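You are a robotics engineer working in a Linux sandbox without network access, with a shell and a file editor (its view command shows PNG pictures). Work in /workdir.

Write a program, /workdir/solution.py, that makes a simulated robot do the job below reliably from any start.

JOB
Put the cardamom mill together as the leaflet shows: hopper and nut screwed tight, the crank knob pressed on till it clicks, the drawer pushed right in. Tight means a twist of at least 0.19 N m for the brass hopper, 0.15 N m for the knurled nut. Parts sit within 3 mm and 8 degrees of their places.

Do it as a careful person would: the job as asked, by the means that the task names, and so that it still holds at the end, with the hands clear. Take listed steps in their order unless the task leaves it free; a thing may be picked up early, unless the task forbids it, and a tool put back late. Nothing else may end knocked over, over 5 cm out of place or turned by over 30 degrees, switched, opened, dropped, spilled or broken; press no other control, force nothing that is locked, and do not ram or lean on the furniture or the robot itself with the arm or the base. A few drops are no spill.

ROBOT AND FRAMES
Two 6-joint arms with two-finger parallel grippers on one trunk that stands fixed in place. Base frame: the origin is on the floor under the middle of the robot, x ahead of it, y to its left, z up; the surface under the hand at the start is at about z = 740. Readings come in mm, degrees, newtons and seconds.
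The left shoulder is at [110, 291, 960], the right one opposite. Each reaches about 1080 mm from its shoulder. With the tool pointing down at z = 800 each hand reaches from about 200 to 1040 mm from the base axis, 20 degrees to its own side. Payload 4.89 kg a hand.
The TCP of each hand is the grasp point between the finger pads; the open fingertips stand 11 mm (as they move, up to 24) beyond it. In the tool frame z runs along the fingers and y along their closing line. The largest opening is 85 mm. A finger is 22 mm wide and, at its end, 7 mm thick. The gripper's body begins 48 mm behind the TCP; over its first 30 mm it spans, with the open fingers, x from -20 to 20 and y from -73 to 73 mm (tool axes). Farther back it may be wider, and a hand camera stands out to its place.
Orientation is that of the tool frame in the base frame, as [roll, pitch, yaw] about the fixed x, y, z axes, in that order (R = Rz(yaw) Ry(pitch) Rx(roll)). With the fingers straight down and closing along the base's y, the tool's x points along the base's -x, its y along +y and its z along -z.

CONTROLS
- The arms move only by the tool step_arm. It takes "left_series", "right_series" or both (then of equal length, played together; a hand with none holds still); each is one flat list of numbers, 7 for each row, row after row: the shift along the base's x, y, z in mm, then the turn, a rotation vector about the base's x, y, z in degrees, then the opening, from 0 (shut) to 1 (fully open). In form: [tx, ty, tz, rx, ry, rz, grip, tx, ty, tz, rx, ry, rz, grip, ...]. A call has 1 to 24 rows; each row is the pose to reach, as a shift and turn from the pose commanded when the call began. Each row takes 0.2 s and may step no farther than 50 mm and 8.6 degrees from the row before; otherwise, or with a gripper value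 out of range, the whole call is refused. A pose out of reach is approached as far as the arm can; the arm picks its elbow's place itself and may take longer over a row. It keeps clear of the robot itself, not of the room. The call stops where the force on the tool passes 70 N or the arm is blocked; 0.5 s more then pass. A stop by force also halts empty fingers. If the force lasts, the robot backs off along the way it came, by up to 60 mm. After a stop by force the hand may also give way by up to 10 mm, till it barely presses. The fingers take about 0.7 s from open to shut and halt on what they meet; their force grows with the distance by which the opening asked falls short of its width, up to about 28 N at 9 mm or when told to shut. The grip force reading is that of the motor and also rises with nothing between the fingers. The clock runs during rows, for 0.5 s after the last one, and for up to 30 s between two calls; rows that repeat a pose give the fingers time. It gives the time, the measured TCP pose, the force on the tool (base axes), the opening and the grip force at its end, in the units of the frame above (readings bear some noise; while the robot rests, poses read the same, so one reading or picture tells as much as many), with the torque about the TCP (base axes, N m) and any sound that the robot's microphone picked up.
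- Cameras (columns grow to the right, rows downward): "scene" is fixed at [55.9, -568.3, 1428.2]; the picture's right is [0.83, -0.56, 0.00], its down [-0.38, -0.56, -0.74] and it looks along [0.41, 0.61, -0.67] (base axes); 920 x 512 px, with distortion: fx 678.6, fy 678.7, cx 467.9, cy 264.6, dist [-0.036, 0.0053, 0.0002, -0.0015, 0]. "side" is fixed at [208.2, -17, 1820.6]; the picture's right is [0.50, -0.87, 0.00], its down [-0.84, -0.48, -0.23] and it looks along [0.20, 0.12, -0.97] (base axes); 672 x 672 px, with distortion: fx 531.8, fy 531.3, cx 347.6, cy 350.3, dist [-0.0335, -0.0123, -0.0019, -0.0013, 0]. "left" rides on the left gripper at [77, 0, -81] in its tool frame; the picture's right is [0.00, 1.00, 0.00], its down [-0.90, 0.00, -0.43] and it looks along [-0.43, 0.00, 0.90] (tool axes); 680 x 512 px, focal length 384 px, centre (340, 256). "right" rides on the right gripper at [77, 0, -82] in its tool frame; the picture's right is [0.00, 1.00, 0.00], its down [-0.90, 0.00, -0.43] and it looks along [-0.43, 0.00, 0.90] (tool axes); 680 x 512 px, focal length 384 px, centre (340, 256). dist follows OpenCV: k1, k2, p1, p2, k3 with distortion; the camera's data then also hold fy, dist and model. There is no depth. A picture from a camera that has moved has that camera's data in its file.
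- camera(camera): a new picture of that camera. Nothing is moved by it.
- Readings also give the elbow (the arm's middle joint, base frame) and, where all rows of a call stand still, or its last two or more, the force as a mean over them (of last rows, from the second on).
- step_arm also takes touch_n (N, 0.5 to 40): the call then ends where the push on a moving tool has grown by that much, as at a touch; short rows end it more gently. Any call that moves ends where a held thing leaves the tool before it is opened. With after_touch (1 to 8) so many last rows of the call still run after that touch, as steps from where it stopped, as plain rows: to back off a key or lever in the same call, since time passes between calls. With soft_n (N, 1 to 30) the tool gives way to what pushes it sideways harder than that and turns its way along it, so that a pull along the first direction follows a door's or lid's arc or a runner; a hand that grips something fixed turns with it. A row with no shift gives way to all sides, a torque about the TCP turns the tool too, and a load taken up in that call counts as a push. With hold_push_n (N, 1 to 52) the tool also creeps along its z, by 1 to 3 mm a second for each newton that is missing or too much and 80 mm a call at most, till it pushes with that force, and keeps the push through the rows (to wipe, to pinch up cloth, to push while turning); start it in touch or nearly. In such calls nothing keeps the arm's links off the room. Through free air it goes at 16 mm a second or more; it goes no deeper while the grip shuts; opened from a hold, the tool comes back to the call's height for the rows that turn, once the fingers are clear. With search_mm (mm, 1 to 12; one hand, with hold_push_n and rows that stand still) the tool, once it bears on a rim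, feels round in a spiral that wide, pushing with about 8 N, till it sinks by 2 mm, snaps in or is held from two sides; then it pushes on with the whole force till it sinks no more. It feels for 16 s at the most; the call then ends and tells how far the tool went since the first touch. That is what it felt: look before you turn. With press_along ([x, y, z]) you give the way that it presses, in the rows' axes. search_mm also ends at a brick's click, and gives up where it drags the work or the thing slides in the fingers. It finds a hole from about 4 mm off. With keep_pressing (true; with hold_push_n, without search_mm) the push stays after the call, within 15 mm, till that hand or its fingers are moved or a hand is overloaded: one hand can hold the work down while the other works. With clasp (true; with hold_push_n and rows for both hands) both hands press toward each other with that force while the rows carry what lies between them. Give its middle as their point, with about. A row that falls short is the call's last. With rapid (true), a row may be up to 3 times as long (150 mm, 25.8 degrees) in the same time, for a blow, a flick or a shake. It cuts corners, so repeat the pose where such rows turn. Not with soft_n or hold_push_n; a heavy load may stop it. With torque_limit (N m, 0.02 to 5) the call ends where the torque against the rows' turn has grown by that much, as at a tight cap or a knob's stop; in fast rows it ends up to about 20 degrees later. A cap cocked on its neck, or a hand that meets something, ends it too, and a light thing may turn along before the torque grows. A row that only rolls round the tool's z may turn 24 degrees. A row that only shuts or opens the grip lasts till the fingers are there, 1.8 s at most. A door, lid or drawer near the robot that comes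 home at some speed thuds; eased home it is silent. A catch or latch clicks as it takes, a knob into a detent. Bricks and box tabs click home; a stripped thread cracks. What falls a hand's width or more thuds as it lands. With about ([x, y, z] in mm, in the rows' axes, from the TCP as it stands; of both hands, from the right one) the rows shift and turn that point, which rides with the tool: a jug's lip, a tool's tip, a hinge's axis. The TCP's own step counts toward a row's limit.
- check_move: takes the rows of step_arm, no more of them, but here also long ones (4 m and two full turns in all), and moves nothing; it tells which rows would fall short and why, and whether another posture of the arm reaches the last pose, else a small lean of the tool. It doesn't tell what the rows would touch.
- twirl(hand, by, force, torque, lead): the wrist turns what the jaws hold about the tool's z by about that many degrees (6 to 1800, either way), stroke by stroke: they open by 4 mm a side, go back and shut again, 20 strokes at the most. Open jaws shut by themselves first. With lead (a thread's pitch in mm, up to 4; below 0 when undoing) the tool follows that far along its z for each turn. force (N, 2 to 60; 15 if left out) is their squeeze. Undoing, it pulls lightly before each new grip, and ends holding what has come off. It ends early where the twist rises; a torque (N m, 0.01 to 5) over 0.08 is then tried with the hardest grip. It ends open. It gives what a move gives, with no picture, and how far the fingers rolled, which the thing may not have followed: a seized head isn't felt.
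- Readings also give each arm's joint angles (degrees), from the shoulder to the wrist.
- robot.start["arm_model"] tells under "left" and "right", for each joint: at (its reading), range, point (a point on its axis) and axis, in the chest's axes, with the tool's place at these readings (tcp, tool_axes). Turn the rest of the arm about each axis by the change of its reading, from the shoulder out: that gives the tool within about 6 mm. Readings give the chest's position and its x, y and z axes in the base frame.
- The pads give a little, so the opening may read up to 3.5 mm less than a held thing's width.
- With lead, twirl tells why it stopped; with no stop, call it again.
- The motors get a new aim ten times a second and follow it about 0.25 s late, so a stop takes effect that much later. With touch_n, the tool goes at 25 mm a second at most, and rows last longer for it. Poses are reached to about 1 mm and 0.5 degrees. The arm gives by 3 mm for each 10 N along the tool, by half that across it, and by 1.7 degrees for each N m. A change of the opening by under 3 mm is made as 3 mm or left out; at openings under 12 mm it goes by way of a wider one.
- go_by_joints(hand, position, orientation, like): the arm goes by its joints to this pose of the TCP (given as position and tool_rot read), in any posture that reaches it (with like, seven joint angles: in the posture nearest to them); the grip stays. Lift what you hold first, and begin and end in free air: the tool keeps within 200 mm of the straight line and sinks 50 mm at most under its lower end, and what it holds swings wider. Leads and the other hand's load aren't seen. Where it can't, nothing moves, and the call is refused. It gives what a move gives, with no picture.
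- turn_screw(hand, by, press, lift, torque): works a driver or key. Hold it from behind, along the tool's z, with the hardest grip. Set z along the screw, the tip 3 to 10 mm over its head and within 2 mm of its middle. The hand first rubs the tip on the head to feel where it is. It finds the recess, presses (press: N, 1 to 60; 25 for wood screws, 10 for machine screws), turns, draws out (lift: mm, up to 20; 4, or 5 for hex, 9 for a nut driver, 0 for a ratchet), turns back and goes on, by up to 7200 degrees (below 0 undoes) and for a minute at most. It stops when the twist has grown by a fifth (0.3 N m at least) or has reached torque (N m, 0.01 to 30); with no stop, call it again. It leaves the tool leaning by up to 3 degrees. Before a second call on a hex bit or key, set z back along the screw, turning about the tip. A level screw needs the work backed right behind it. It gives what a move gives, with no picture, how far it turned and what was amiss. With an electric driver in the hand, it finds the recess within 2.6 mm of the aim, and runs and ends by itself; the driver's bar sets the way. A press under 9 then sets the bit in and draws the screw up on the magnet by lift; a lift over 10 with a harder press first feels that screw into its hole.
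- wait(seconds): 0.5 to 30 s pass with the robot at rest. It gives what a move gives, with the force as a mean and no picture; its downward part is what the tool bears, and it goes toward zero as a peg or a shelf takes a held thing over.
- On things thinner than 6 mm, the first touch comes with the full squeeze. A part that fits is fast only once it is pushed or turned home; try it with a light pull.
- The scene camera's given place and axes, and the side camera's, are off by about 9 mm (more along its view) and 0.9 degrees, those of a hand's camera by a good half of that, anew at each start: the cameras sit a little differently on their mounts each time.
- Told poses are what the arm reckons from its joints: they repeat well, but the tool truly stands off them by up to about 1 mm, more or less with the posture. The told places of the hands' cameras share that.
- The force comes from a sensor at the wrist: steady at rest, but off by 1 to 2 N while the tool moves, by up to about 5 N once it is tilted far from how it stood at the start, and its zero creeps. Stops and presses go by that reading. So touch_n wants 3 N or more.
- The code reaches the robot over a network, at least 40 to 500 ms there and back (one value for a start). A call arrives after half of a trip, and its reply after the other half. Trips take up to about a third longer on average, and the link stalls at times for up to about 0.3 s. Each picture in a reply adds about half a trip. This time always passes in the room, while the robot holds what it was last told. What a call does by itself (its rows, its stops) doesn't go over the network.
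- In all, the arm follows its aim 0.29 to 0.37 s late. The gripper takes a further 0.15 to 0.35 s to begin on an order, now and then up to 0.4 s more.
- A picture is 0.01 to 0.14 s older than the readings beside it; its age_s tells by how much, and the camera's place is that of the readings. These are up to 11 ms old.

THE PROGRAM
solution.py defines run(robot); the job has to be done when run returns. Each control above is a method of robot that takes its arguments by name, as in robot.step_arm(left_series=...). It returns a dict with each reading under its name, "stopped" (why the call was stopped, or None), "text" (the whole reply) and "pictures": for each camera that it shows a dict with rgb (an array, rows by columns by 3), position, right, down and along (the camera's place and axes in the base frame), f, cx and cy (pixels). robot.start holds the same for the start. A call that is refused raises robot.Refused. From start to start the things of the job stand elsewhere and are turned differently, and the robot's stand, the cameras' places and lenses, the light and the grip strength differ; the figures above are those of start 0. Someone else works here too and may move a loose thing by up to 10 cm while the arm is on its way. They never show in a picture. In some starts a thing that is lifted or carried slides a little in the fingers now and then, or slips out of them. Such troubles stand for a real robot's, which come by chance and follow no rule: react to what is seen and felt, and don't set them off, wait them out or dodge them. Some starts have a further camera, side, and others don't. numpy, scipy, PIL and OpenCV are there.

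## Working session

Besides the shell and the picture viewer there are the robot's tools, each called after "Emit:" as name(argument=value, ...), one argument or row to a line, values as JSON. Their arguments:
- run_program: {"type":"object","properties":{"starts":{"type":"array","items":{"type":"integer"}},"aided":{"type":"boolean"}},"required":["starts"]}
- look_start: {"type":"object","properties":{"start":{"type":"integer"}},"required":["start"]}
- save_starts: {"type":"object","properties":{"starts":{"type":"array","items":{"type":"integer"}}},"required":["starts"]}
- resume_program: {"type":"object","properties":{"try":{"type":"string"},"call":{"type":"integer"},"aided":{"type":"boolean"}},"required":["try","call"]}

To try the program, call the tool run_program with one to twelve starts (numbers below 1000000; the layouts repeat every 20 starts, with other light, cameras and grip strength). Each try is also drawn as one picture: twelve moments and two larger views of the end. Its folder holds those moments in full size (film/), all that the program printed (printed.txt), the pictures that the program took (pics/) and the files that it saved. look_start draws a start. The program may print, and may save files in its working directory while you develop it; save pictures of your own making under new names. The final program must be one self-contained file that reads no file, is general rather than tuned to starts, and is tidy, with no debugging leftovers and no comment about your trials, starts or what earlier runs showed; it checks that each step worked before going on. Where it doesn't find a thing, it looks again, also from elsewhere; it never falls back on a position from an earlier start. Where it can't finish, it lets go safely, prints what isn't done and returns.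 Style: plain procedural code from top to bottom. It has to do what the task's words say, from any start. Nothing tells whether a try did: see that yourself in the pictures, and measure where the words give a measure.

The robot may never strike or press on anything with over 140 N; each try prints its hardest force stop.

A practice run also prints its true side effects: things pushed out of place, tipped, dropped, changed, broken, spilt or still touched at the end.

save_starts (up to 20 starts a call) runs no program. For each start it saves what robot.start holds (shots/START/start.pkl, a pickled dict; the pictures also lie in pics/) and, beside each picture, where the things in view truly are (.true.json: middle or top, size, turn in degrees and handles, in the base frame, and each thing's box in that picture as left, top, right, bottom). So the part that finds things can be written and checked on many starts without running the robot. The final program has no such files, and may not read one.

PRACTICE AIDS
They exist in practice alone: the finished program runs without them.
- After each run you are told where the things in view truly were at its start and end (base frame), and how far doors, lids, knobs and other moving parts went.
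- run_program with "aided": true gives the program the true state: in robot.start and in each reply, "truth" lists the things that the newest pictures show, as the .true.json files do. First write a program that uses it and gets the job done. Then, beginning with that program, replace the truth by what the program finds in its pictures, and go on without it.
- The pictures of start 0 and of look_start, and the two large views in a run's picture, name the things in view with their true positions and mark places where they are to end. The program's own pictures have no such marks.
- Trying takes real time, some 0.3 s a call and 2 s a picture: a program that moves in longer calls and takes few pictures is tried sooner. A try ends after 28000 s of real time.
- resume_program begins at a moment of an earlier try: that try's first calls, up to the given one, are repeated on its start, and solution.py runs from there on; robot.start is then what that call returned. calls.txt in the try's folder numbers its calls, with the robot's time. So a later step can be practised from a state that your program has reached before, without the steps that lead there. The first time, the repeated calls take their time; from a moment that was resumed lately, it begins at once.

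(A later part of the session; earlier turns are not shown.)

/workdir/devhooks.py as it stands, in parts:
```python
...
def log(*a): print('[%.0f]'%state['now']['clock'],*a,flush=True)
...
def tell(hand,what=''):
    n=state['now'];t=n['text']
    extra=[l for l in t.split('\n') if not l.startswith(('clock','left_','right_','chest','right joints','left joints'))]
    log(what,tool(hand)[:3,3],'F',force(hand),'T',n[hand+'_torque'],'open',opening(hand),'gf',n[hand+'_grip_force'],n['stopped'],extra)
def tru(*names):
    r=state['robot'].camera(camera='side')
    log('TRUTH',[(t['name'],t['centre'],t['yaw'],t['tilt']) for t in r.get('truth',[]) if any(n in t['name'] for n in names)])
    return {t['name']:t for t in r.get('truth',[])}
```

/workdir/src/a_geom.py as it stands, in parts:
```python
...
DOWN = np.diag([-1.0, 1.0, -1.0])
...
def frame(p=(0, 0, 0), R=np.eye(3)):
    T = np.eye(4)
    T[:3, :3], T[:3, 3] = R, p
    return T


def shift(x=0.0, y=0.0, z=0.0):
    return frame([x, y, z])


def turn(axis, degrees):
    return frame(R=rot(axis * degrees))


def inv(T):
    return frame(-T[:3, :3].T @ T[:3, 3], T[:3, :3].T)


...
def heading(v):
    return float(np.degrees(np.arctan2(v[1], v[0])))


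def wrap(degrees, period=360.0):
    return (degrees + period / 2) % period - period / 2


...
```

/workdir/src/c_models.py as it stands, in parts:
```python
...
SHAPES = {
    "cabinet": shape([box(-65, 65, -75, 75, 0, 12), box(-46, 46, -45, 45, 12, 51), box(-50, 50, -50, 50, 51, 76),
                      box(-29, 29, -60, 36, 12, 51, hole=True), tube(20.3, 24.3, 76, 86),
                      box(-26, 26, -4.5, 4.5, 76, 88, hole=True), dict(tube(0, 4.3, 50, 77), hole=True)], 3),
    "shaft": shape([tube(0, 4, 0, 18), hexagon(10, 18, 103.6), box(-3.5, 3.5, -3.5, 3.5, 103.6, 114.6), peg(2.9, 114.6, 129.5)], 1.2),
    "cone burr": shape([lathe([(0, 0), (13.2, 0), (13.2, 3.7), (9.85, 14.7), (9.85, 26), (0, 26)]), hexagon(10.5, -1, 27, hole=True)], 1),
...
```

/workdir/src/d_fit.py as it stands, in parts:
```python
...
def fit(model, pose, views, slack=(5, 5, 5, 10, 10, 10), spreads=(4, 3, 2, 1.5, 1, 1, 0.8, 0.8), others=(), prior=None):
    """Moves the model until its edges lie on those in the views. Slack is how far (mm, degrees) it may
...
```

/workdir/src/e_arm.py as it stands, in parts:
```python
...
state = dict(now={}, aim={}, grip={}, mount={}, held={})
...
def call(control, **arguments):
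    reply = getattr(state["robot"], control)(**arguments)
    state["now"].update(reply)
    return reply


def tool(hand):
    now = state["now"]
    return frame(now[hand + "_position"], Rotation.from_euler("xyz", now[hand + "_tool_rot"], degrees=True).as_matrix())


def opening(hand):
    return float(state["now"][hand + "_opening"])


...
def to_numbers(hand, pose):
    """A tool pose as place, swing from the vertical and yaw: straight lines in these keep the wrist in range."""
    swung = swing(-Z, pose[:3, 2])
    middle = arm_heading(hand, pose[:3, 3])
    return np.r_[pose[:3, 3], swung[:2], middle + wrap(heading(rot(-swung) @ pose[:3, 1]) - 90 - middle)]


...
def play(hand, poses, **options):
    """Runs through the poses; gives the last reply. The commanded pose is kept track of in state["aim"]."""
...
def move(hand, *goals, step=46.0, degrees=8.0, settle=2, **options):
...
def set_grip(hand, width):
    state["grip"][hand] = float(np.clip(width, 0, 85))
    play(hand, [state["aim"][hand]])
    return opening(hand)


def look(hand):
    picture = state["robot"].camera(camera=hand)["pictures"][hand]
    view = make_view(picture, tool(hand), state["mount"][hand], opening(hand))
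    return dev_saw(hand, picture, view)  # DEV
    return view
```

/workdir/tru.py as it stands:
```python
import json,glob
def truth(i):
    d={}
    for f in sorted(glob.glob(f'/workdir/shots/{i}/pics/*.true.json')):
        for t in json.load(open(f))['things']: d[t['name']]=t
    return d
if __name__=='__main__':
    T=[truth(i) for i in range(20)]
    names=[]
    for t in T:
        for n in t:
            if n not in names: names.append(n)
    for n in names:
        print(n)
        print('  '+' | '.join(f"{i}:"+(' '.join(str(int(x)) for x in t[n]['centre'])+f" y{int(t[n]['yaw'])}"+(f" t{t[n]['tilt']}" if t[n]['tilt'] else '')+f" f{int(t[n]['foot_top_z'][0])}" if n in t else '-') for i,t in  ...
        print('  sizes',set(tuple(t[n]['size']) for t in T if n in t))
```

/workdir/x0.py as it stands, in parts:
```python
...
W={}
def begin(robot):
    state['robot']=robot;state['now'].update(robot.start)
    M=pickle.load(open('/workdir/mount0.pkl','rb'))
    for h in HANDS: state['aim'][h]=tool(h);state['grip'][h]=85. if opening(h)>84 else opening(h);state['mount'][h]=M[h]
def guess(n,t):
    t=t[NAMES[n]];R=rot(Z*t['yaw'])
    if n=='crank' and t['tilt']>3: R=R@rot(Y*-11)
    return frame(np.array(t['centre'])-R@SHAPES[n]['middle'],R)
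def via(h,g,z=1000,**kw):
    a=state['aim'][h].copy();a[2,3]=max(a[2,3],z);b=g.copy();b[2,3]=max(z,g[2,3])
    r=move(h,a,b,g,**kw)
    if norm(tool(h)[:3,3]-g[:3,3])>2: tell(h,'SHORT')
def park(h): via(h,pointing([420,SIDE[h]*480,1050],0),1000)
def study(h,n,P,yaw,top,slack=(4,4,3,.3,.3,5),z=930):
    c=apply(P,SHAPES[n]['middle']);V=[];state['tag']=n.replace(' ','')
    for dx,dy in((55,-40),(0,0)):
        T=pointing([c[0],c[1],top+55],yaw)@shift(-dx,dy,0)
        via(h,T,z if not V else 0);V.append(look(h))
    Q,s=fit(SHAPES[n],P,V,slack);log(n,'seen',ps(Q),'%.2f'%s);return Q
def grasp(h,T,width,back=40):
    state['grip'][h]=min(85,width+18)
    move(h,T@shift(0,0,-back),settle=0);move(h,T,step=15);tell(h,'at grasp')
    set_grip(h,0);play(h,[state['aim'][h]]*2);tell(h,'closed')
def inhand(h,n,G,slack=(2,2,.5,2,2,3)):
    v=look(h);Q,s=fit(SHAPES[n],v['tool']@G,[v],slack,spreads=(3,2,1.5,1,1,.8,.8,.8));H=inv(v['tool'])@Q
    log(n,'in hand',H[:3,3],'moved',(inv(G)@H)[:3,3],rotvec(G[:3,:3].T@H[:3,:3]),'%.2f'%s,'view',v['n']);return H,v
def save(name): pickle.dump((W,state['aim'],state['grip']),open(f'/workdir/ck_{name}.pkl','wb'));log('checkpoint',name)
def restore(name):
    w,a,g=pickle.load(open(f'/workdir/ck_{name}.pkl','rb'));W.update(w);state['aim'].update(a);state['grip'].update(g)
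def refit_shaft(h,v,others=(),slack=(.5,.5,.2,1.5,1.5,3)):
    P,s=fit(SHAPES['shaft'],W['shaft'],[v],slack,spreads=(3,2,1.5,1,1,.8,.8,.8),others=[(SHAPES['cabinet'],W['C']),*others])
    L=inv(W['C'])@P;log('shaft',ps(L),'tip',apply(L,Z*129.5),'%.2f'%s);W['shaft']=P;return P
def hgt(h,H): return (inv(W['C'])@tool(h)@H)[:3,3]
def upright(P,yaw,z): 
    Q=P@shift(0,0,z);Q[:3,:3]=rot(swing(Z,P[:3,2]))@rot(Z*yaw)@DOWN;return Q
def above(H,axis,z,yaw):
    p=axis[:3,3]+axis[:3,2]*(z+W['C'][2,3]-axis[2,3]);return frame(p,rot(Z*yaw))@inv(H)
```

```bash
cd /workdir && cat src/d_fit.py src/e_arm.py src/f_cal.py
```

```text
# ---------------------------------------------------------------- fitting a shape to pictures

def project(view, points):
    p = apply(inv(view["camera"]), points)
    return p[..., :2] / np.maximum(p[..., 2:], 1.0) * view["f"] + view["centre"]


def sample(image, pixels):
    pixels = pixels.astype(np.float32)
    return cv2.remap(image, pixels[..., 0], pixels[..., 1], cv2.INTER_CUBIC, borderMode=cv2.BORDER_REPLICATE)


def in_sight(view, points, others=()):
    """Which points lie in the picture and are hidden neither by the fingers nor by the other things."""
    height, width = view["fingers"].shape
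    u, v = project(view, points).T
    ok = (u > 4) & (u < width - 5) & (v > 4) & (v < height - 5)
    distance = apply(inv(view["camera"]), points)[:, 2]
    ok[ok] = distance[ok] < view["fingers"][v[ok].astype(int), u[ok].astype(int)]
    for model, pose in others:
        ok[ok] = ~hidden(model, pose, points[ok], view["camera"][:3, 3])
    return ok


def visible_edges(model, pose, view, others=()):
    eye = view["camera"][:3, 3]
    points, tangents = outline_points(model, apply(inv(pose), eye))
    world = apply(pose, points)
    ok = abs((unit(eye - world) * (tangents @ pose[:3, :3].T)).sum(1)) < 0.97
    ok[ok] = in_sight(view, world[ok], [(model, pose), *others])
    view["ids"] = np.r_[model["curve"], np.full(len(points) - len(model["curve"]), -1)][ok]  # DEV
    return points[ok], tangents[ok]


def nearest_edges(view, points, tangents, spread):
    """For each point: the edge's normal in the picture, the way to the best edge along it, and its clarity."""
    pixels = project(view, points)
    along = unit(project(view, points + 0.1 * tangents) - pixels)
    normal = along @ [[0, 1], [-1, 0]]
    steps = np.arange(-np.ceil(2 * spread + 1), np.ceil(2 * spread + 1) + 0.1, 0.5)
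    line = pixels[:, None] + normal[:, None] * steps[:, None]
    strips = [sample(view["image"], line + k * along[:, None]) for k in (-2, -1, 0, 1, 2)]
    mean = sum(strips) / 5
    light = 2 * np.sqrt(np.maximum(mean.mean((1, 2)), 0) + 6)[:, None]
    slope = norm(mean[:, 2:] - mean[:, :-2]) / light
    lengthwise = norm(strips[4] + strips[3] - strips[1] - strips[0])[:, 2:-2] / 6 / light
    left, middle, right = slope[:, :-2], slope[:, 1:-1], slope[:, 2:]
    offset = steps[2:-2] + np.clip(0.25 * (left - right) / np.minimum(left - 2 * middle + right, -1e-9), -0.25, 0.25)
    clarity = middle ** 2 / (middle ** 2 + (2 * lengthwise) ** 2 + view["grain"] ** 2)
    merit = ((middle >= left) & (middle > right)) * clarity * middle ** 0.4 * np.exp(-0.5 * (offset / spread) ** 2)
    best = np.arange(len(points)), merit.argmax(1)
    return normal, offset[best], clarity[best] * (merit[best] > 0)


def fit(model, pose, views, slack=(5, 5, 5, 10, 10, 10), spreads=(4, 3, 2, 1.5, 1, 1, 0.8, 0.8), others=(), prior=None):
    """Moves the model until its edges lie on those in the views. Slack is how far (mm, degrees) it may
    be from the prior pose. Gives the pose and the share of its visible edges that the views confirm."""
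    prior = pose if prior is None else prior
    stiffness = 1 / np.array(slack, float) ** 2
    score, edges = 0.0, []
    for k, spread in enumerate(spreads):
        if k % 4 == 0:
            edges = [(view, *visible_edges(model, pose, view, others)) for view in views]
            edges = [e for e in edges if len(e[1]) > 5]
        if not edges:
            return pose, 0.0
        middle = apply(pose, model["middle"])
        rows, misses, clarities = [], [], []
        for view, points, tangents in edges:
            world = apply(pose, points)
            normal, offset, clarity = nearest_edges(view, world, tangents @ pose[:3, :3].T, spread)
            p = apply(inv(view["camera"]), world)
            pull = np.c_[normal, -(normal * p[:, :2]).sum(1) / p[:, 2]] * (view["f"] / p[:, 2:])
            pull = pull @ view["camera"][:3, :3].T
            rows.append(np.c_[pull, np.radians(np.cross(world - middle, pull))])
            misses.append(offset)
            clarities.append(clarity)
        J, miss, clarity = np.vstack(rows), np.concatenate(misses), np.concatenate(clarities)
        drift = np.r_[middle - apply(prior, model["middle"]), rotvec(pose[:3, :3] @ prior[:3, :3].T)]
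        step = np.zeros(6)
        for _ in range(3):
            weight = clarity / (1 + ((miss - J @ step) / spread) ** 2) ** 2 / (spread ** 2 + 1)
            step = np.linalg.solve(J.T @ (J * weight[:, None]) + np.diag(stiffness + 1e-3),
                                   J.T @ (weight * miss) - stiffness * drift)
        pose = frame(middle + step[:3], rot(step[3:])) @ frame(-middle) @ pose
        score = float(np.mean(clarity * np.exp(-0.5 * ((miss - J @ step) / 0.7) ** 2)))
    return pose, score


def finger_reach(opening):
    """How far the fingertips stand beyond the TCP at this opening."""
    return float(np.interp(opening, [0, 20, 40, 60, 72, 85], [24, 23.6, 22, 18.6, 15.6, 11]))


def finger_depths(mount, f, centre, size, opening):
    """For each pixel of a hand's camera, the depth beyond which the fingers hide things."""
    depths = np.full(size, 1e4, np.float32)
    view = dict(camera=mount, f=f, centre=centre)
    tip, gap = finger_reach(opening), opening / 2
    for sign in (1, -1):
        for y0, y1, z0, z1, half in ((-0.5, 9, tip - 39, tip + 0.7, 11.7), (6, 15, tip - 39, tip - 6, 9),
                                     (2, 34, tip - 62, tip - 34, 15)):
            corners = [(x, sign * (gap + y), z) for x in (-half, half) for y in (y0, y1) for z in (z0, z1)]
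            cv2.fillConvexPoly(depths, cv2.convexHull(np.round(project(view, corners)).astype(np.int32)), 0.0)
    return depths


def make_view(picture, tool_pose, mount, opening):
    image = cv2.GaussianBlur(picture["rgb"].astype(np.float32), (0, 0), 0.6)
    centre = np.array([picture["cx"], picture["cy"]]) - 0.5
    return dict(rgb=picture["rgb"], image=image, f=picture["f"], centre=centre, tool=tool_pose, camera=tool_pose @ mount,
                grain=2.5 * float(np.median(norm(np.diff(np.sqrt(image[::3] + 6), axis=1)))),
                fingers=finger_depths(mount, picture["f"], centre, image.shape[:2], opening))
# ---------------------------------------------------------------- the arms

HANDS = ("right", "left")
SIDE = {"left": 1, "right": -1}
state = dict(now={}, aim={}, grip={}, mount={}, held={})


class Trouble(Exception):
    """A step did not work out."""


def call(control, **arguments):
    reply = getattr(state["robot"], control)(**arguments)
    state["now"].update(reply)
    return reply


def tool(hand):
    now = state["now"]
    return frame(now[hand + "_position"], Rotation.from_euler("xyz", now[hand + "_tool_rot"], degrees=True).as_matrix())


def opening(hand):
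    return float(state["now"][hand + "_opening"])


def force(hand):
    return np.array(state["now"][hand + "_contact_force"], float)


def pointing(p, yaw=0.0, lean=0.0):
    """A tool pose with the fingers down; a lean above 0 takes the camera up and over the TCP."""
    return frame(p, rot(Z * yaw) @ rot(Y * lean) @ DOWN)


def arm_heading(hand, p):
    """The tool yaw that leaves the wrist in the middle of its range."""
    way = p - [60, 420 * SIDE[hand], 0]
    return heading(way) + SIDE[hand] * np.degrees(np.arcsin(min(1, 127 / norm(way[:2]))))


def to_numbers(hand, pose):
    """A tool pose as place, swing from the vertical and yaw: straight lines in these keep the wrist in range."""
    swung = swing(-Z, pose[:3, 2])
    middle = arm_heading(hand, pose[:3, 3])
    return np.r_[pose[:3, 3], swung[:2], middle + wrap(heading(rot(-swung) @ pose[:3, 1]) - 90 - middle)]


def to_pose(numbers):
    return frame(numbers[:3], rot([numbers[3], numbers[4], 0]) @ rot(Z * numbers[5]) @ DOWN)


def path(hand, start, goals, step=46.0, degrees=8.0):
    poses, a = [], to_numbers(hand, start)
    for goal in goals:
        b = to_numbers(hand, goal)
        n = int(max(1, np.ceil(norm((b - a)[:3]) / step), np.ceil(norm((b - a)[3:]) / degrees)))
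        poses += [to_pose(a + (b - a) * k / n) for k in range(1, n + 1)]
        a = b
    return poses


def series(hand, poses):
    aim = state["aim"][hand]
    rows = [[*(p[:3, 3] - aim[:3, 3]), *rotvec(p[:3, :3] @ aim[:3, :3].T), state["grip"][hand] / 85] for p in poses]
    return {hand + "_series": [float(number) for row in rows for number in row]}


def play(hand, poses, **options):
    """Runs through the poses; gives the last reply. The commanded pose is kept track of in state["aim"]."""
    for first in range(0, len(poses), 20):
        part = poses[first:first + 20]
        reply = call("step_arm", **series(hand, part), **options)
        state["aim"][hand] = part[-1].copy()
        if reply["stopped"] or "out of reach" in reply["text"] or options.get("hold_push_n") or options.get("soft_n"):
            state["aim"][hand] = tool(hand)
            break
    return reply


def move(hand, *goals, step=46.0, degrees=8.0, settle=2, **options):
    poses = path(hand, state["aim"][hand], goals, step, degrees)
    reply = play(hand, poses + poses[-1:] * settle, **options)
    if settle and norm(force(hand)) < 4:
        lag = tool(hand)[:3, 3] - state["aim"][hand][:3, 3]
        state["aim"][hand][:3, 3] += lag * (1.0 if norm(lag) > 1.5 else 0.3)
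    return reply


def set_grip(hand, width):
    state["grip"][hand] = float(np.clip(width, 0, 85))
    play(hand, [state["aim"][hand]])
    return opening(hand)


def look(hand):
    picture = state["robot"].camera(camera=hand)["pictures"][hand]
    view = make_view(picture, tool(hand), state["mount"][hand], opening(hand))
    return dev_saw(hand, picture, view)  # DEV
    return view
# ---------------------------------------------------------------- how the hand cameras truly sit

NOMINAL_MOUNT = frame([76.8, 0, -81.25], rot(Y * -25.5) @ rot(Z * 90))


def features(view):
    grey = cv2.createCLAHE(2.0, (4, 4)).apply(cv2.cvtColor(view["rgb"], cv2.COLOR_RGB2GRAY))
    finder = cv2.SIFT_create(1200, contrastThreshold=0.02, enable_precise_upscale=True)
    spots, looks = finder.detectAndCompute(grey, (view["fingers"] > 0).astype(np.uint8))
    pixels = np.array([spot.pt for spot in spots])
    return unit(np.c_[(pixels - view["centre"]) / view["f"], np.ones(len(pixels))]), np.sqrt(looks / looks.sum(1, keepdims=True))


def matched_rays(views):
    found, matches = [features(view) for view in views], []
    for i, (rays_a, looks_a) in enumerate(found):
        for j, (rays_b, looks_b) in enumerate(found[:i]):
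            alike = looks_a @ looks_b.T
            mate, best, index = alike.argmax(1), alike.max(1), np.arange(len(alike))
            mutual = alike.argmax(0)[mate] == index
            alike[index, mate] = 0
            ok = mutual & (1 - best < 0.7 * (1 - alike.max(1)))
            matches.append(np.c_[np.tile([i, j], (ok.sum(), 1)), rays_a[ok], rays_b[mate[ok]]])
    return np.vstack(matches)


def cross_rays(cameras, matches):
    """By how many pixels each pair of rays misses, and the point where they come closest."""
    first, second = cameras[matches[:, 0].astype(int)], cameras[matches[:, 1].astype(int)]
    a = np.einsum("nij,nj->ni", first[:, :3, :3], matches[:, 2:5])
    b = np.einsum("nij,nj->ni", second[:, :3, :3], matches[:, 5:])
    between, normal = second[:, :3, 3] - first[:, :3, 3], np.cross(a, b)
    size = norm(normal) + 1e-6
    far_a, far_b = ((np.cross(between, ray) * normal).sum(1) / size ** 2 for ray in (b, a))
    return 384 * (between * normal).sum(1) / size / np.hypot(far_a, far_b), first[:, :3, 3] + a * far_a[:, None], size


def calibrate(views):
    """The camera's place on the hand that makes the rays of all views meet, and the points where they do."""
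    def nudge(x):
        return frame(x[:3], rot(x[3:6]))

    def cameras(x):
        tools = [view["tool"] @ nudge(x[6 * k + 6:]) for k, view in enumerate(views)]
        return np.array(tools) @ NOMINAL_MOUNT @ nudge(x)

    x = np.zeros(6 + 6 * len(views))
    stiffness = 1 / np.r_[[7] * 3, [0.5] * 3, ([0.2] * 3 + [0.04] * 3) * len(views)] ** 2
    matches = matched_rays(views)
    miss, points, _ = cross_rays(cameras(x), matches)
    matches = matches[(abs(miss) < 30) & (points[:, 2] > 650) & (points[:, 2] < 1040)]
    for spread in (10, 5, 2.5, 1.2, 0.6, 0.5, 0.4):
        miss = cross_rays(cameras(x), matches)[0]
        J = np.array([cross_rays(cameras(x + 1e-4 * d), matches)[0] - miss for d in np.eye(len(x))]).T / 1e-4
        weight = 1 / (1 + (miss / spread) ** 2) ** 2 / (3 * spread ** 2)
        x -= np.linalg.solve(J.T @ (J * weight[:, None]) + np.diag(stiffness), J.T @ (weight * miss) + stiffness * x)
    miss, points, angle = cross_rays(cameras(x), matches)
    return NOMINAL_MOUNT @ nudge(x), points[(abs(miss) < 0.8) & (angle > 0.15)]
```

```bash
cd /workdir && cat build.py devhooks.py x0.py x3.py dev.py; tail -20 runs/009_start0/calls.txt
```

```text
import sys,glob
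head='import cv2\nimport numpy as np\nfrom scipy.spatial.transform import Rotation\n\n'
upto=sys.argv[2] if len(sys.argv)>2 else 'z'
s=head+'\n\n'.join(open(f).read() for f in sorted(glob.glob('src/*.py')) if f[4]<=upto)+'\n\n'+open('devhooks.py').read()+'\n'+''.join(open(f).read() for f in sys.argv[1].split(',') if f)
open('solution.py','w').write(s)
import pickle, time
np.set_printoptions(precision=2,suppress=True,linewidth=200)
DEVN=[0]
def dev_saw(hand,picture,view):
    DEVN[0]+=1;view['n']=DEVN[0]
    d=dict(f=picture['f'],cx=picture['cx'],cy=picture['cy'],jpg=cv2.imencode('.png',picture['rgb'])[1],tool=view['tool'],hand=hand,opening=opening(hand),mount=state['mount'][hand],held=dict(state['held']),clock=state['now']['clock'],tag=state.get('tag'))
    pickle.dump(d,open(f'v{DEVN[0]:03d}_{hand}_{state.get("tag")}.pkl','wb'))
    return view
def log(*a): print('[%.0f]'%state['now']['clock'],*a,flush=True)
def ps(T): return f"{T[:3,3]} yaw {heading(T[:3,0]):.1f} tilt {T[:2,2]*57.3}"
def tell(hand,what=''):
    n=state['now'];t=n['text']
    extra=[l for l in t.split('\n') if not l.startswith(('clock','left_','right_','chest','right joints','left joints'))]
    log(what,tool(hand)[:3,3],'F',force(hand),'T',n[hand+'_torque'],'open',opening(hand),'gf',n[hand+'_grip_force'],n['stopped'],extra)
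def tru(*names):
    r=state['robot'].camera(camera='side')
    log('TRUTH',[(t['name'],t['centre'],t['yaw'],t['tilt']) for t in r.get('truth',[]) if any(n in t['name'] for n in names)])
    return {t['name']:t for t in r.get('truth',[])}
NAMES={'cabinet':'mill cabinet','shaft':'mill shaft','cone burr':'cone burr','ring burr':'ring burr','hopper':'brass hopper','bearing ring':'bearing ring','lid':'hopper lid','crank':'crank arm','washer':'thick washer','nut':'knurled nut','knob':'crank knob','drawer':'mill drawer'}
W={}
def begin(robot):
    state['robot']=robot;state['now'].update(robot.start)
    M=pickle.load(open('/workdir/mount0.pkl','rb'))
    for h in HANDS: state['aim'][h]=tool(h);state['grip'][h]=85. if opening(h)>84 else opening(h);state['mount'][h]=M[h]
def guess(n,t):
    t=t[NAMES[n]];R=rot(Z*t['yaw'])
    if n=='crank' and t['tilt']>3: R=R@rot(Y*-11)
    return frame(np.array(t['centre'])-R@SHAPES[n]['middle'],R)
def via(h,g,z=1000,**kw):
    a=state['aim'][h].copy();a[2,3]=max(a[2,3],z);b=g.copy();b[2,3]=max(z,g[2,3])
    r=move(h,a,b,g,**kw)
    if norm(tool(h)[:3,3]-g[:3,3])>2: tell(h,'SHORT')
def park(h): via(h,pointing([420,SIDE[h]*480,1050],0),1000)
def study(h,n,P,yaw,top,slack=(4,4,3,.3,.3,5),z=930):
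    c=apply(P,SHAPES[n]['middle']);V=[];state['tag']=n.replace(' ','')
    for dx,dy in((55,-40),(0,0)):
        T=pointing([c[0],c[1],top+55],yaw)@shift(-dx,dy,0)
        via(h,T,z if not V else 0);V.append(look(h))
    Q,s=fit(SHAPES[n],P,V,slack);log(n,'seen',ps(Q),'%.2f'%s);return Q
def grasp(h,T,width,back=40):
    state['grip'][h]=min(85,width+18)
    move(h,T@shift(0,0,-back),settle=0);move(h,T,step=15);tell(h,'at grasp')
    set_grip(h,0);play(h,[state['aim'][h]]*2);tell(h,'closed')
def inhand(h,n,G,slack=(2,2,.5,2,2,3)):
    v=look(h);Q,s=fit(SHAPES[n],v['tool']@G,[v],slack,spreads=(3,2,1.5,1,1,.8,.8,.8));H=inv(v['tool'])@Q
    log(n,'in hand',H[:3,3],'moved',(inv(G)@H)[:3,3],rotvec(G[:3,:3].T@H[:3,:3]),'%.2f'%s,'view',v['n']);return H,v
def save(name): pickle.dump((W,state['aim'],state['grip']),open(f'/workdir/ck_{name}.pkl','wb'));log('checkpoint',name)
def restore(name):
    w,a,g=pickle.load(open(f'/workdir/ck_{name}.pkl','rb'));W.update(w);state['aim'].update(a);state['grip'].update(g)
def refit_shaft(h,v,others=(),slack=(.5,.5,.2,1.5,1.5,3)):
    P,s=fit(SHAPES['shaft'],W['shaft'],[v],slack,spreads=(3,2,1.5,1,1,.8,.8,.8),others=[(SHAPES['cabinet'],W['C']),*others])
    L=inv(W['C'])@P;log('shaft',ps(L),'tip',apply(L,Z*129.5),'%.2f'%s);W['shaft']=P;return P
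def hgt(h,H): return (inv(W['C'])@tool(h)@H)[:3,3]
def upright(P,yaw,z): 
    Q=P@shift(0,0,z);Q[:3,:3]=rot(swing(Z,P[:3,2]))@rot(Z*yaw)@DOWN;return Q
def above(H,axis,z,yaw):
    p=axis[:3,3]+axis[:3,2]*(z+W['C'][2,3]-axis[2,3]);return frame(p,rot(Z*yaw))@inv(H)
def run(robot):
    begin(robot);restore('ring');T=W['T'];C=W['C'];h='left'
    P=study(h,'hopper',guess('hopper',T),0,798,z=1000)
    G=upright(P,0,63.5);grasp(h,G,57);H=inv(tool(h))@P
    move(h,shift(0,0,30)@G,step=10);tell(h,'lifted')
    yaw=heading(P[:3,0])+60
    via(h,above(H,W['shaft'],200,yaw),1020)
    H,v=inhand(h,'hopper',H)
    C,s=fit(SHAPES['cabinet'],C,[v],(2,2,.1,.1,.1,1),others=[(SHAPES['hopper'],v['tool']@H),(SHAPES['shaft'],W['shaft'])]);log('cab',ps(C),s);W['C']=C
    move(h,above(H,C,104,yaw),step=15)
    move(h,above(H,C,74,yaw),step=2,touch_n=4);tell(h,'down');log(hgt(h,H));look(h)
    W['H']=H;save('hopper_on')
    for k in range(3):
        a=state['aim'][h]
        play(h,[a@turn(Z,15*i) for i in range(1,5)],hold_push_n=5,torque_limit=0.15);tell(h,'turned');log(hgt(h,H),to_numbers(h,tool(h))[5])
    look(h)
    r=call('twirl',hand=h,by=360,force=30,torque=0.25,lead=2);tell(h,'twirl');log(hgt(h,H),to_numbers(h,tool(h))[5]);look(h)
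    tru('shaft','cabinet','burr','brass')
import glob,pickle,os,time,json
import numpy as np, cv2
from scipy.spatial.transform import Rotation
from geo import tile
from tru import truth
np.set_printoptions(precision=2,suppress=True,linewidth=200)
for f in sorted(glob.glob('/workdir/src/*.py')): exec(compile(open(f).read(),f,'exec'))
NAMES={'cabinet':'mill cabinet','shaft':'mill shaft','cone burr':'cone burr','ring burr':'ring burr','hopper':'brass hopper','bearing ring':'bearing ring','lid':'hopper lid','crank':'crank arm','washer':'thick washer','nut':'knurled nut','knob':'crank knob','drawer':'mill drawer'}
def load(d,pat='*'): return [pickle.load(open(f,'rb')) for f in sorted(glob.glob(f'{d}/v*{pat}*.pkl'))]
def views(d,pat='*',nums=None,mount=None):
    out=[]
    for f in sorted(glob.glob(f'{d}/v*{pat}*.pkl')):
        n=int(os.path.basename(f)[1:4])
        if nums is not None and n not in nums: continue
        v=pickle.load(open(f,'rb'));v['rgb']=cv2.imdecode(v['jpg'],1)
        out.append(dict(make_view(v,v['tool'],v['mount'] if mount is None else mount[v['hand']],v['opening']),n=n,hand=v['hand'],tag=v['tag'],held=v['held'],opening=v['opening'],clock=v['clock']))
    return out
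def overlay(v,items,c=None,half=None,n=440,dots=True):
    m,T=items[0]
    if c is None: c=apply(T,m['middle'])
    if half is None: half=m['reach']*1.05
    C=v['camera'];a=unit(c-C[:3,3]);r=unit(np.cross(C[:3,1],a))*-1;d=np.cross(a,r)
    g=np.linspace(-half,half,n);P=c+g[None,:,None]*r+g[:,None,None]*d
    uv=project(v,P).astype(np.float32)
    im=cv2.remap(v['rgb'],uv[...,0],uv[...,1],cv2.INTER_CUBIC)
    im=(255*(im/255.)**0.75).astype(np.uint8)
    if dots:
      for k,(m,T) in enumerate(items):
        p,t=visible_edges(m,T,v,[x for j,x in enumerate(items) if j!=k]);w=apply(T,p)-C[:3,3]
        w=w*(norm(c-C[:3,3])/(w@a))[:,None]
        for x,y in zip((w@r+half)/(2*half)*(n-1),(w@d+half)/(2*half)*(n-1)):
            cv2.circle(im,(int(round(x*8)),int(round(y*8))),8,[(0,255,0),(255,0,255),(0,255,255),(255,255,0)][k%4],-1,cv2.LINE_AA,3)
    return im
def curve_offsets(m,T,V):
    acc={}
    for v in V:
        p,t=visible_edges(m,T,v);ids=v['ids']
        if len(p)<3: continue
        w=apply(T,p);nrm,off,cl=nearest_edges(v,w,t@T[:3,:3].T,2.0)
        for k in set(ids):
            if k<0: continue
            s=ids==k;tt=m['tangents'][m['curve']==k];pp=m['points'][m['curve']==k]
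            if np.ptp(tt,axis=0).max()>0.1:
                ax=unit(np.cross(tt[0],tt[1]));ax=ax*np.sign(ax.sum());u=np.cross(t[s],unit(np.cross(tt[0],tt[1])));b=np.tile(ax,(s.sum(),1));lab=f'circle r={norm(pp[0]-pp.mean(0)):.1f} at {pp.mean(0)} (dr,dax)'
            else:
                i=[j for j in range(3) if j!=abs(tt[0]).argmax()]
                if abs(tt[0]).max()<0.99: u=np.tile(np.cross(tt[0],Z)*np.sign(np.cross(tt[0],Z)@pp[0]),(s.sum(),1));b=np.tile(Z,(s.sum(),1));lab=f'line at {pp.mean(0)} (out,z)'
                else: u=np.tile(np.eye(3)[i[0]],(s.sum(),1));b=np.tile(np.eye(3)[i[1]],(s.sum(),1));lab=f'line at {pp.mean(0)} (d{"xyz"[i[0]]},d{"xyz"[i[1]]})'
            J=np.c_[[((project(v,apply(T,p[s]+0.1*d))-project(v,w[s]))*nrm[s]).sum(1)*10 for d in(u,b)]].T
            acc.setdefault(lab,[]).append(np.c_[J,off[s],cl[s]])
    for lab,a in acc.items():
        a=np.vstack(a);x=np.zeros(2)
        for sc in(3,2,1,1,.6,.6):
            wt=a[:,3]/(1+((a[:,2]-a[:,:2]@x)/sc)**2)**2;H=a[:,:2].T@(a[:,:2]*wt[:,None])+np.eye(2)*.3
            x=np.linalg.solve(H,a[:,:2].T@(wt*a[:,2]))
        sd=np.sqrt(np.diag(np.linalg.inv(H)))
        if sd.max()<0.5: print('   ',lab,x,'n',len(a),'inl %.2f'%wt.mean())
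67 136.3 s camera
68 138.9 s step_arm
69 139.4 s camera
70 141.7 s step_arm
71 143.7 s step_arm
72 146.3 s step_arm
73 147.9 s step_arm
74 150.0 s step_arm
75 154.6 s step_arm
76 155.1 s camera
77 158.2 s step_arm
78 161.4 s step_arm
79 161.9 s camera
80 164.1 s step_arm
81 166.0 s step_arm
82 168.0 s step_arm
83 168.4 s camera
84 198.2 s twirl
85 198.7 s camera
86 199.3 s camera
```

```bash
cd /workdir && cat > x4.py <<'EOF'
def run(robot):
    begin(robot);restore('hopper_on');T=W['T'];C=W['C'];h='left';H=W['H']
    state['aim'][h]=tool(h);state['grip'][h]=opening(h)
    tell(h,'start')
    t=tru('cabinet','brass')
    r=call('twirl',hand=h,by=720,force=30,torque=0.25,lead=3);tell(h,'twirl');log(hgt(h,H),to_numbers(h,tool(h))[5]);look(h)
    print(r['text'])
    tru('shaft','cabinet','burr','brass')
EOF
python3 build.py x0.py,x4.py && cat x2.py x1.py
```

```text
def run(robot):
    begin(robot);restore('shaft');T=W['T'];C=W['C'];h='right';W['shaft']=C@shift(0,0,56)
    P=study(h,'cone burr',guess('cone burr',T),0,770,z=1000)
    G=upright(P,heading(P[:3,0])+90-60,38.6);grasp(h,G,20);H=inv(tool(h))@P
    move(h,shift(0,0,30)@G,step=10)
    yaw=heading(C[:3,0])+60
    via(h,above(H,W['shaft'],200,yaw),1000)
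    H,v=inhand(h,'cone burr',H);S=refit_shaft(h,v,[(SHAPES['cone burr'],v['tool']@H)])
    yaw=heading(S[:3,0])+60
    move(h,above(H,S,188,yaw),step=10);tell(h,'hover');look(h)
    move(h,above(H,S,103,yaw),step=3,touch_n=4);tell(h,'down');log(hgt(h,H));look(h)
    set_grip(h,45);tell(h,'opened');move(h,shift(0,0,90)@state['aim'][h]);v=look(h)
    tru('shaft','cabinet','cone');park(h)
    save('cone')
    h='left'
    P=study(h,'ring burr',guess('ring burr',T),-42,772,z=1000)
    G=upright(P,heading(P[:3,0])+180,22-10+22);grasp(h,G,39);H=inv(tool(h))@P
    move(h,shift(0,0,30)@G,step=10)
    yaw=heading(C[:3,0])+180
    C=W['C']
    via(h,above(H,W['shaft'],200,yaw-360),1000)
    H,v=inhand(h,'ring burr',H);S=refit_shaft(h,v,[(SHAPES['ring burr'],v['tool']@H)])
    C,s=fit(SHAPES['cabinet'],C,[v],(2,2,.1,.1,.1,1),others=[(SHAPES['ring burr'],v['tool']@H),(SHAPES['shaft'],S)]);log('cab',ps(C),s)
    move(h,above(H,C,188,yaw),step=10)
    move(h,above(H,C,107,yaw),step=3,touch_n=4);tell(h,'down');log(hgt(h,H));look(h)
    set_grip(h,60);tell(h,'opened');move(h,shift(0,0,90)@state['aim'][h]);v=look(h)
    tru('shaft','cabinet','burr')
    save('ring')
def run(robot):
    begin(robot);T={t['name']:t for t in robot.start['truth']};W['T']=T
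    park('left');h='right'
    C=study(h,'cabinet',guess('cabinet',T),0,890,z=1000);W['C']=C
    P=study(h,'shaft',guess('shaft',T),0,880,(3,3,1,1,1,4),z=1000)
    G=P@shift(0,0,112)@frame(R=rot(Z*90)@DOWN)
    grasp(h,G,10,50)
    H=inv(tool(h))@P
    move(h,shift(0,0,30)@G,step=10);tell(h,'lifted')
    goal=C@shift(0,0,76)
    via(h,goal@shift(0,0,25)@inv(H),990)
    H,v=inhand(h,'shaft',H,(1,1,.3,1,1,1))
    C2,s=fit(SHAPES['cabinet'],C,[v],(1,1,.1,.1,.1,1),others=[(SHAPES['shaft'],v['tool']@H)]);log('cab',ps(C2),s)
    goal=C2@shift(0,0,76)
    move(h,goal@shift(0,0,4)@inv(H),step=10);tell(h,'hover');look(h)
    move(h,goal@shift(0,0,-30)@inv(H),step=3,touch_n=5);tell(h,'down');log('bottom',(inv(C2)@tool(h)@H)[:3,3])
    look(h)
    set_grip(h,40);move(h,shift(0,0,70)@state['aim'][h]);v=look(h)
    tru('shaft','cabinet')
    save('shaft')
```

Emit:
resume_program(
  try="009_start0",
  call=86,
  aided=true,
)

```text
start 0: the program ran to its end; ended at 230 s after 4 calls; force stops 0; side effects: none; picture: runs/010_start0/film.png
truly, at the start (base frame, mm): mill cabinet middle [482.0, 92.0, 783.0], turned -84.0 degrees; mill shaft middle [515.0, -83.0, 815.0], turned -90.0 degrees; cone burr middle [578.0, -221.0, 753.0], turned -50.0 degrees; ring burr middle [544.0, 286.0, 761.0], turned -132.0 degrees; bearing ring middle [438.0, 275.0, 757.0], turned -95.0 degrees; hopper lid middle [304.0, 429.0, 755.0], turned -54.0 degrees; crank arm middle [368.0, -220.0, 760.0], turned 47.0 degrees; thick washer middle [365.0, -83.0, 760.0], turned -90.0 degrees; mill drawer middle [268.0, 311.0, 767.0], turned 116.0 degrees; brass hopper middle [508.0, 477.0, 769.0], turned -60.0 degrees; knurled nut middle [429.0, -100.0, 757.0], turned 13.0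 degrees; crank knob middle [440.0, -167.0, 767.0], turned 90.0 degrees; leaflet middle [721.0, 98.0, 873.0], turned -83.0 degrees; draining board middle [405.0, -125.0, 753.0], turned -90.0 degrees; bamboo board middle [405.0, 335.0, 745.0], turned -90.0 degrees
truly, at the end (base frame, mm): mill cabinet middle [483.0, 92.0, 783.0], turned -85.0 degrees; mill shaft middle [482.0, 92.0, 861.0], turned -86.0 degrees; cone burr middle [482.0, 92.0, 829.0], turned -26.0 degrees; ring burr middle [483.0, 92.0, 827.0], turned 95.0 degrees; bearing ring middle [438.0, 275.0, 757.0], turned -95.0 degrees; hopper lid middle [304.0, 429.0, 755.0], turned -54.0 degrees; crank arm middle [368.0, -220.0, 760.0], turned 47.0 degrees; thick washer middle [365.0, -83.0, 760.0], turned -90.0 degrees; mill drawer middle [268.0, 311.0, 767.0], turned 116.0 degrees; brass hopper middle [483.0, 92.0, 845.0], turned 10.0 degrees; knurled nut middle [429.0, -100.0, 757.0], turned 13.0 degrees; crank knob middle [440.0, -167.0, 767.0], turned 90.0 degrees; leaflet middle [721.0, 98.0, 873.0], turned -83.0 degrees; draining board middle [405.0, -125.0, 753.0], turned -90.0 degrees; bamboo board middle [405.0, 335.0, 745.0], turned -90.0 degrees
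[200] start [483.   92.3 881.6] F [-0.5 -0.3 -0.5] T [0.05, -0.07, -0.01] open 71.6 gf 0.1 None ['taken']
[200] TRUTH [('mill cabinet', [483.0, 92.0, 783.0], -84.0, 0), ('brass hopper', [483.0, 92.0, 847.0], -180.0, 0)]
[229] twirl [483.   92.4 880.7] F [ 0.   0.  -0.5] T [0.0, 0.01, -0.02] open 71.2 gf 0.1 the twist at the wrist rose to the torque asked for ['fingers rolled: 174.0', 'strokes: 3', 'stopped: the twist at the wrist rose to the torque asked for']
[229] [-0.55 -0.37 77.84] -57.09869099176325
clock: 228.6
left_position: [483.0, 92.4, 880.7]
left_tool_rot: [-179.5, -0.3, 122.9]
left_contact_force: [0.0, 0.0, -0.5]
left_mean force: [-0.08, 0.04, -0.38]
left_torque: [0.0, 0.01, -0.02]
left_opening: 71.2
left_grip_force: 0.1
left_joint angles: [23.1, 15.6, 0.0, 113.2, 128.3, 89.7, -34.0]
left_elbow: [162.0, 368.8, 1368.8]
right_position: [419.8, -479.9, 1050.0]
right_tool_rot: [-179.9, 0.2, -179.9]
right_contact_force: [-0.1, -0.6, -0.1]
right_mean force: [-0.23, -0.35, -0.27]
right_torque: [0.08, 0.0, -0.01]
right_opening: 44.9
right_grip_force: 0.1
right_joint angles: [-31.0, -20.4, 0.0, 120.2, 100.1, 90.0, -31.1]
right_elbow: [-64.0, -338.0, 1358.1]
chest position: [-0.0, 0.0, 960.1]
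chest axes: [[1.0, 0.0, 0.0], [0.0, 1.0, 0.0], [0.0, 0.0, 1.0]]
fingers rolled: 174.0
strokes: 3
stopped: the twist at the wrist rose to the torque asked for
[229] TRUTH [('mill cabinet', [483.0, 92.0, 783.0], -85.0, 0), ('mill shaft', [482.0, 92.0, 861.0], -86.0, 0), ('cone burr', [482.0, 92.0, 829.0], -26.0, 0), ('ring burr', [483.0, 92.0, 827.0], 95.0, 0), ('brass hopper', [483.0, 92.0, 845.0], 10.0, 0)]
```

```bash
cd /workdir && cat runs/009_start0/printed.txt | cut -c1-260; cat runs/010_start0/calls.txt | tail -5; cat > x4.py <<'EOF'
def run(robot):
    begin(robot);restore('hopper_on');T=W['T'];C=W['C'];h='left';H=W['H']
    state['aim'][h]=tool(h);state['grip'][h]=opening(h)
    tell(h,'start')
    set_grip(h,0);play(h,[state['aim'][h]]*2);tell(h,'closed')
    for k in range(12):
        a=state['aim'][h]
        play(h,[a@turn(Z,2)]*3);tell(h,'turned');log(to_numbers(h,tool(h))[5])
        if k%3==2: tru('cabinet','brass')
EOF
python3 build.py x0.py,x4.py
```

```text
[139] hopper seen [508.21 477.45 739.8 ] yaw -61.1 tilt [-0.05 -0.18] 0.66
[144] at grasp [508.4 477.1 803.3] F [-0.3 -0.2 -0.1] T [0.02, -0.03, 0.01] open 74.8 gf 0.0 None []
[148] closed [508.4 477.2 803.5] F [-0.3 -0.5 -0.4] T [0.09, -0.01, 0.01] open 56.8 gf 28.3 None []
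[150] lifted [507.7 476.9 833.4] F [-0.2 -0.4 -2.5] T [0.05, -0.02, -0.02] open 56.8 gf 27.7 None []
[155] hopper in hand [ 0.02  0.14 63.62] moved [0.28 0.3  0.08] [ 0.61 -0.56  0.03] 0.51 view 3
[155] cab [482.79  91.92 739.24] yaw -84.1 tilt [0.08 0.03] 0.7986414657878942
[161] down [482.9  92.6 889.3] F [-0.6 -0.7 -2.8] T [0.04, -0.15, 0.0] open 56.8 gf 27.4 stopped in row 11 (left hand): the force on the tool changed by as much as was asked; the commanded pose now lies on the row's line, as far along as the tool got ["stopped
[161] [-0.34 -0.33 86.44]
[161] checkpoint hopper_on
[164] turned [483.3  92.2 888.8] F [-3.9 -2.7  1.3] T [0.24, -0.06, 0.06] open 56.8 gf 27.3 None []
[164] [-0.29 -0.26 85.94] -0.19947639630650826
[166] turned [483.1  91.8 888.4] F [-3.8 -2.2  1.2] T [0.18, -0.26, 0.03] open 56.8 gf 27.4 None []
[166] [ 0.25  0.   85.54] -60.3
[168] turned [482.6  91.7 887.9] F [-3.3 -0.7  1.1] T [-0.19, -0.13, 0.03] open 56.8 gf 26.7 None []
[168] [ 0.2  -0.54 85.04] -120.10026180005238
[198] twirl [482.1  91.3 885.2] F [-0.1 -0.1 -0.6] T [0.01, 0.0, 0.0] open 71.2 gf 0.0 None ['fingers rolled: 360.0', 'strokes: 3']
[198] [ 0.42 -1.25 82.34] -120.00043633519283
[198] TRUTH [('mill cabinet', [483.0, 92.0, 783.0], -84.0, 0), ('mill shaft', [482.0, 92.0, 861.0], -85.0, 0), ('cone burr', [482.0, 92.0, 829.0], -24.0, 0), ('ring burr', [483.0, 92.0, 827.0], 96.0, 0), ('brass hopper', [483.0, 92.0, 847.0], -175.0, 0)]
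86 200.3 s camera
87 201.1 s camera
88 228.6 s twirl
89 229.1 s camera
90 229.8 s camera
```

Emit:
resume_program(
  try="010_start0",
  call=90,
  aided=true,
)

```text
start 0: the program ran to its end; ended at 258 s after 18 calls; force stops 0; side effects: mill hopper is still touched; picture: runs/011_start0/film.png
truly, at the start (base frame, mm): mill cabinet middle [482.0, 92.0, 783.0], turned -84.0 degrees; mill shaft middle [515.0, -83.0, 815.0], turned -90.0 degrees; cone burr middle [578.0, -221.0, 753.0], turned -50.0 degrees; ring burr middle [544.0, 286.0, 761.0], turned -132.0 degrees; bearing ring middle [438.0, 275.0, 757.0], turned -95.0 degrees; hopper lid middle [304.0, 429.0, 755.0], turned -54.0 degrees; crank arm middle [368.0, -220.0, 760.0], turned 47.0 degrees; thick washer middle [365.0, -83.0, 760.0], turned -90.0 degrees; mill drawer middle [268.0, 311.0, 767.0], turned 116.0 degrees; brass hopper middle [508.0, 477.0, 769.0], turned -60.0 degrees; knurled nut middle [429.0, -100.0, 757.0], turned 13.0 degrees; crank knob middle [440.0, -167.0, 767.0], turned 90.0 degrees; leaflet middle [721.0, 98.0, 873.0], turned -83.0 degrees; draining board middle [405.0, -125.0, 753.0], turned -90.0 degrees; bamboo board middle [405.0, 335.0, 745.0], turned -90.0 degrees
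truly, at the end (base frame, mm): mill cabinet middle [483.0, 93.0, 783.0], turned -89.0 degrees; mill shaft middle [482.0, 93.0, 861.0], turned -89.0 degrees; cone burr middle [482.0, 93.0, 829.0], turned -29.0 degrees; ring burr middle [483.0, 93.0, 827.0], turned 91.0 degrees; bearing ring middle [438.0, 275.0, 757.0], turned -95.0 degrees; hopper lid middle [304.0, 429.0, 755.0], turned -54.0 degrees; crank arm middle [368.0, -220.0, 760.0], turned 47.0 degrees; thick washer middle [365.0, -83.0, 760.0], turned -90.0 degrees; mill drawer middle [268.0, 311.0, 767.0], turned 116.0 degrees; brass hopper middle [483.0, 93.0, 845.0], turned -5.0 degrees; knurled nut middle [429.0, -100.0, 757.0], turned 13.0 degrees; crank knob middle [440.0, -167.0, 767.0], turned 90.0 degrees; leaflet middle [721.0, 98.0, 873.0], turned -83.0 degrees; draining board middle [405.0, -125.0, 753.0], turned -90.0 degrees; bamboo board middle [405.0, 335.0, 745.0], turned -90.0 degrees
[230] start [482.9  92.3 880.6] F [-0.2 -0.2 -0.7] T [0.04, -0.02, -0.02] open 71.2 gf 0.1 None ['taken']
[234] closed [482.9  92.3 880.6] F [ 0.1  0.1 -0.4] T [-0.01, 0.0, -0.02] open 56.4 gf 27.9 None []
[236] turned [482.9  92.3 880.6] F [-0.3 -0.5  0. ] T [0.02, -0.04, 0.3] open 56.4 gf 27.5 None []
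[236] -58.69869099176323
[238] turned [482.9  92.3 880.6] F [-0.4 -0.6  0. ] T [0.04, -0.02, 0.32] open 56.4 gf 27.6 None []
[238] -60.59869099176326
[239] turned [482.8  92.5 880.6] F [-1.3  0.3 -0.1] T [0.07, -0.12, 0.33] open 56.4 gf 27.9 None []
[239] -62.59869099176325
[239] TRUTH [('mill cabinet', [483.0, 92.0, 783.0], -85.0, 0), ('brass hopper', [483.0, 92.0, 845.0], 5.0, 0)]
[242] turned [482.6  92.8 880.6] F [-1.6  1.5 -0.4] T [0.09, -0.1, 0.33] open 56.4 gf 27.3 None []
[242] -64.59860372525638
[244] turned [483.   91.9 880.7] F [ 0.  -2.6 -0.1] T [0.03, -0.05, 0.08] open 56.0 gf 26.2 None []
[244] -66.99895279580306
[245] turned [482.9  92.3 880.8] F [-1.1  1.9  0.2] T [0.02, -0.04, 0.02] open 55.6 gf 25.2 None []
[245] -68.99860372525639
[245] TRUTH [('mill cabinet', [483.0, 92.0, 783.0], -85.0, 0), ('brass hopper', [483.0, 92.0, 845.0], 4.0, 0)]
[248] turned [483.   92.  880.8] F [-0.1 -1.6 -0.7] T [0.03, -0.14, 0.09] open 55.2 gf 24.5 None []
[248] -70.89947639630654
[249] turned [483.   91.9 880.8] F [-0.5 -0.7 -0.5] T [0.0, -0.09, 0.35] open 55.2 gf 24.4 None []
[249] -72.29956366480718
[251] turned [483.   91.9 880.8] F [-0.4 -0.3 -0.4] T [-0.02, -0.06, 0.36] open 55.2 gf 24.0 None []
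[251] -74.29956366480718
[251] TRUTH [('mill cabinet', [483.0, 92.0, 783.0], -85.0, 0), ('brass hopper', [483.0, 92.0, 845.0], 0.0, 0)]
[254] turned [483.   91.9 880.8] F [-0.6 -0.3 -0.4] T [0.0, -0.07, 0.38] open 55.2 gf 23.9 None []
[254] -76.19956366480719
[255] turned [483.   92.  880.8] F [-0.6 -0.4 -0.2] T [0.06, -0.05, 0.55] open 55.2 gf 24.3 None []
[255] -78.09956366480716
[257] turned [483.   92.1 880.8] F [-0.4  0.1 -0.4] T [0.03, -0.08, 0.54] open 55.2 gf 24.2 None []
[257] -80.19965093264324
[257] TRUTH [('mill cabinet', [483.0, 93.0, 783.0], -89.0, 0), ('brass hopper', [483.0, 93.0, 845.0], -5.0, 0)]
```

```bash
cd /workdir
cat > x5.py <<'EOF'
def run(robot):
    begin(robot);restore('hopper_on');T=W['T'];C=W['C'];h='left'
    state['aim'][h]=tool(h);state['grip'][h]=opening(h)
    move(h,shift(0,0,90)@state['aim'][h]);v=look(h)
    hop,s=fit(SHAPES['hopper'],C@shift(0,0,76),[v],(1,1,8,1,1,1),others=[(SHAPES['shaft'],W['shaft'])]);log('hopper',(inv(C)@hop)[:3,3],s)
    for n,zt,seat in(('bearing ring',26,127.8),('lid',20.3,141.8)):
        P=study(h,n,guess(n,T),0,765,z=1000)
        G=upright(P,wrap(heading(P[:3,0]),180) if n!='lid' else 0,zt);grasp(h,G,57);H=inv(tool(h))@P
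        move(h,shift(0,0,30)@G,step=10);tell(h,'lifted')
        yaw=heading(C[:3,0])
        via(h,above(H,W['shaft'],200,yaw),1000)
        H,v=inhand(h,n,H);S=refit_shaft(h,v,[(SHAPES[n],v['tool']@H),(SHAPES['hopper'],C@shift(0,0,76))])
        move(h,above(H,S,188,yaw),step=10);tell(h,'hover');look(h)
        move(h,above(H,S,seat-4,yaw),step=3,touch_n=4);tell(h,'down');log(hgt(h,H));look(h)
        set_grip(h,75);tell(h,'opened');move(h,shift(0,0,90)@state['aim'][h]);v=look(h)
        tru('shaft','cabinet','bearing','lid')
    park(h);save('lid')
    h='right';n='crank'
    P=study(h,n,guess(n,T),0,780,(4,4,3,6,6,5),z=1000)
    G=P@shift(0,0,24.3)@frame(R=DOWN);grasp(h,G,20);H=inv(tool(h))@P
    move(h,shift(0,0,30)@G,step=10);tell(h,'lifted')
    yaw=heading(C[:3,0])
    via(h,above(H,W['shaft'],200,yaw),1000)
    others=[(SHAPES['lid'],C@shift(0,0,141.8))]
    H,v=inhand(h,n,H);S=refit_shaft(h,v,[(SHAPES[n],v['tool']@H)]+others)
    yaw=heading(S[:3,0])
    move(h,above(H,S,188,yaw),step=10);tell(h,'hover');look(h)
    move(h,above(H,S,155,yaw),step=3,touch_n=4);tell(h,'down');log(hgt(h,H));look(h)
    W['H']=H;save('crank_down')
    tru('shaft','cabinet','crank')
EOF
python3 build.py x0.py,x5.py
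```

```text
(no output)
```

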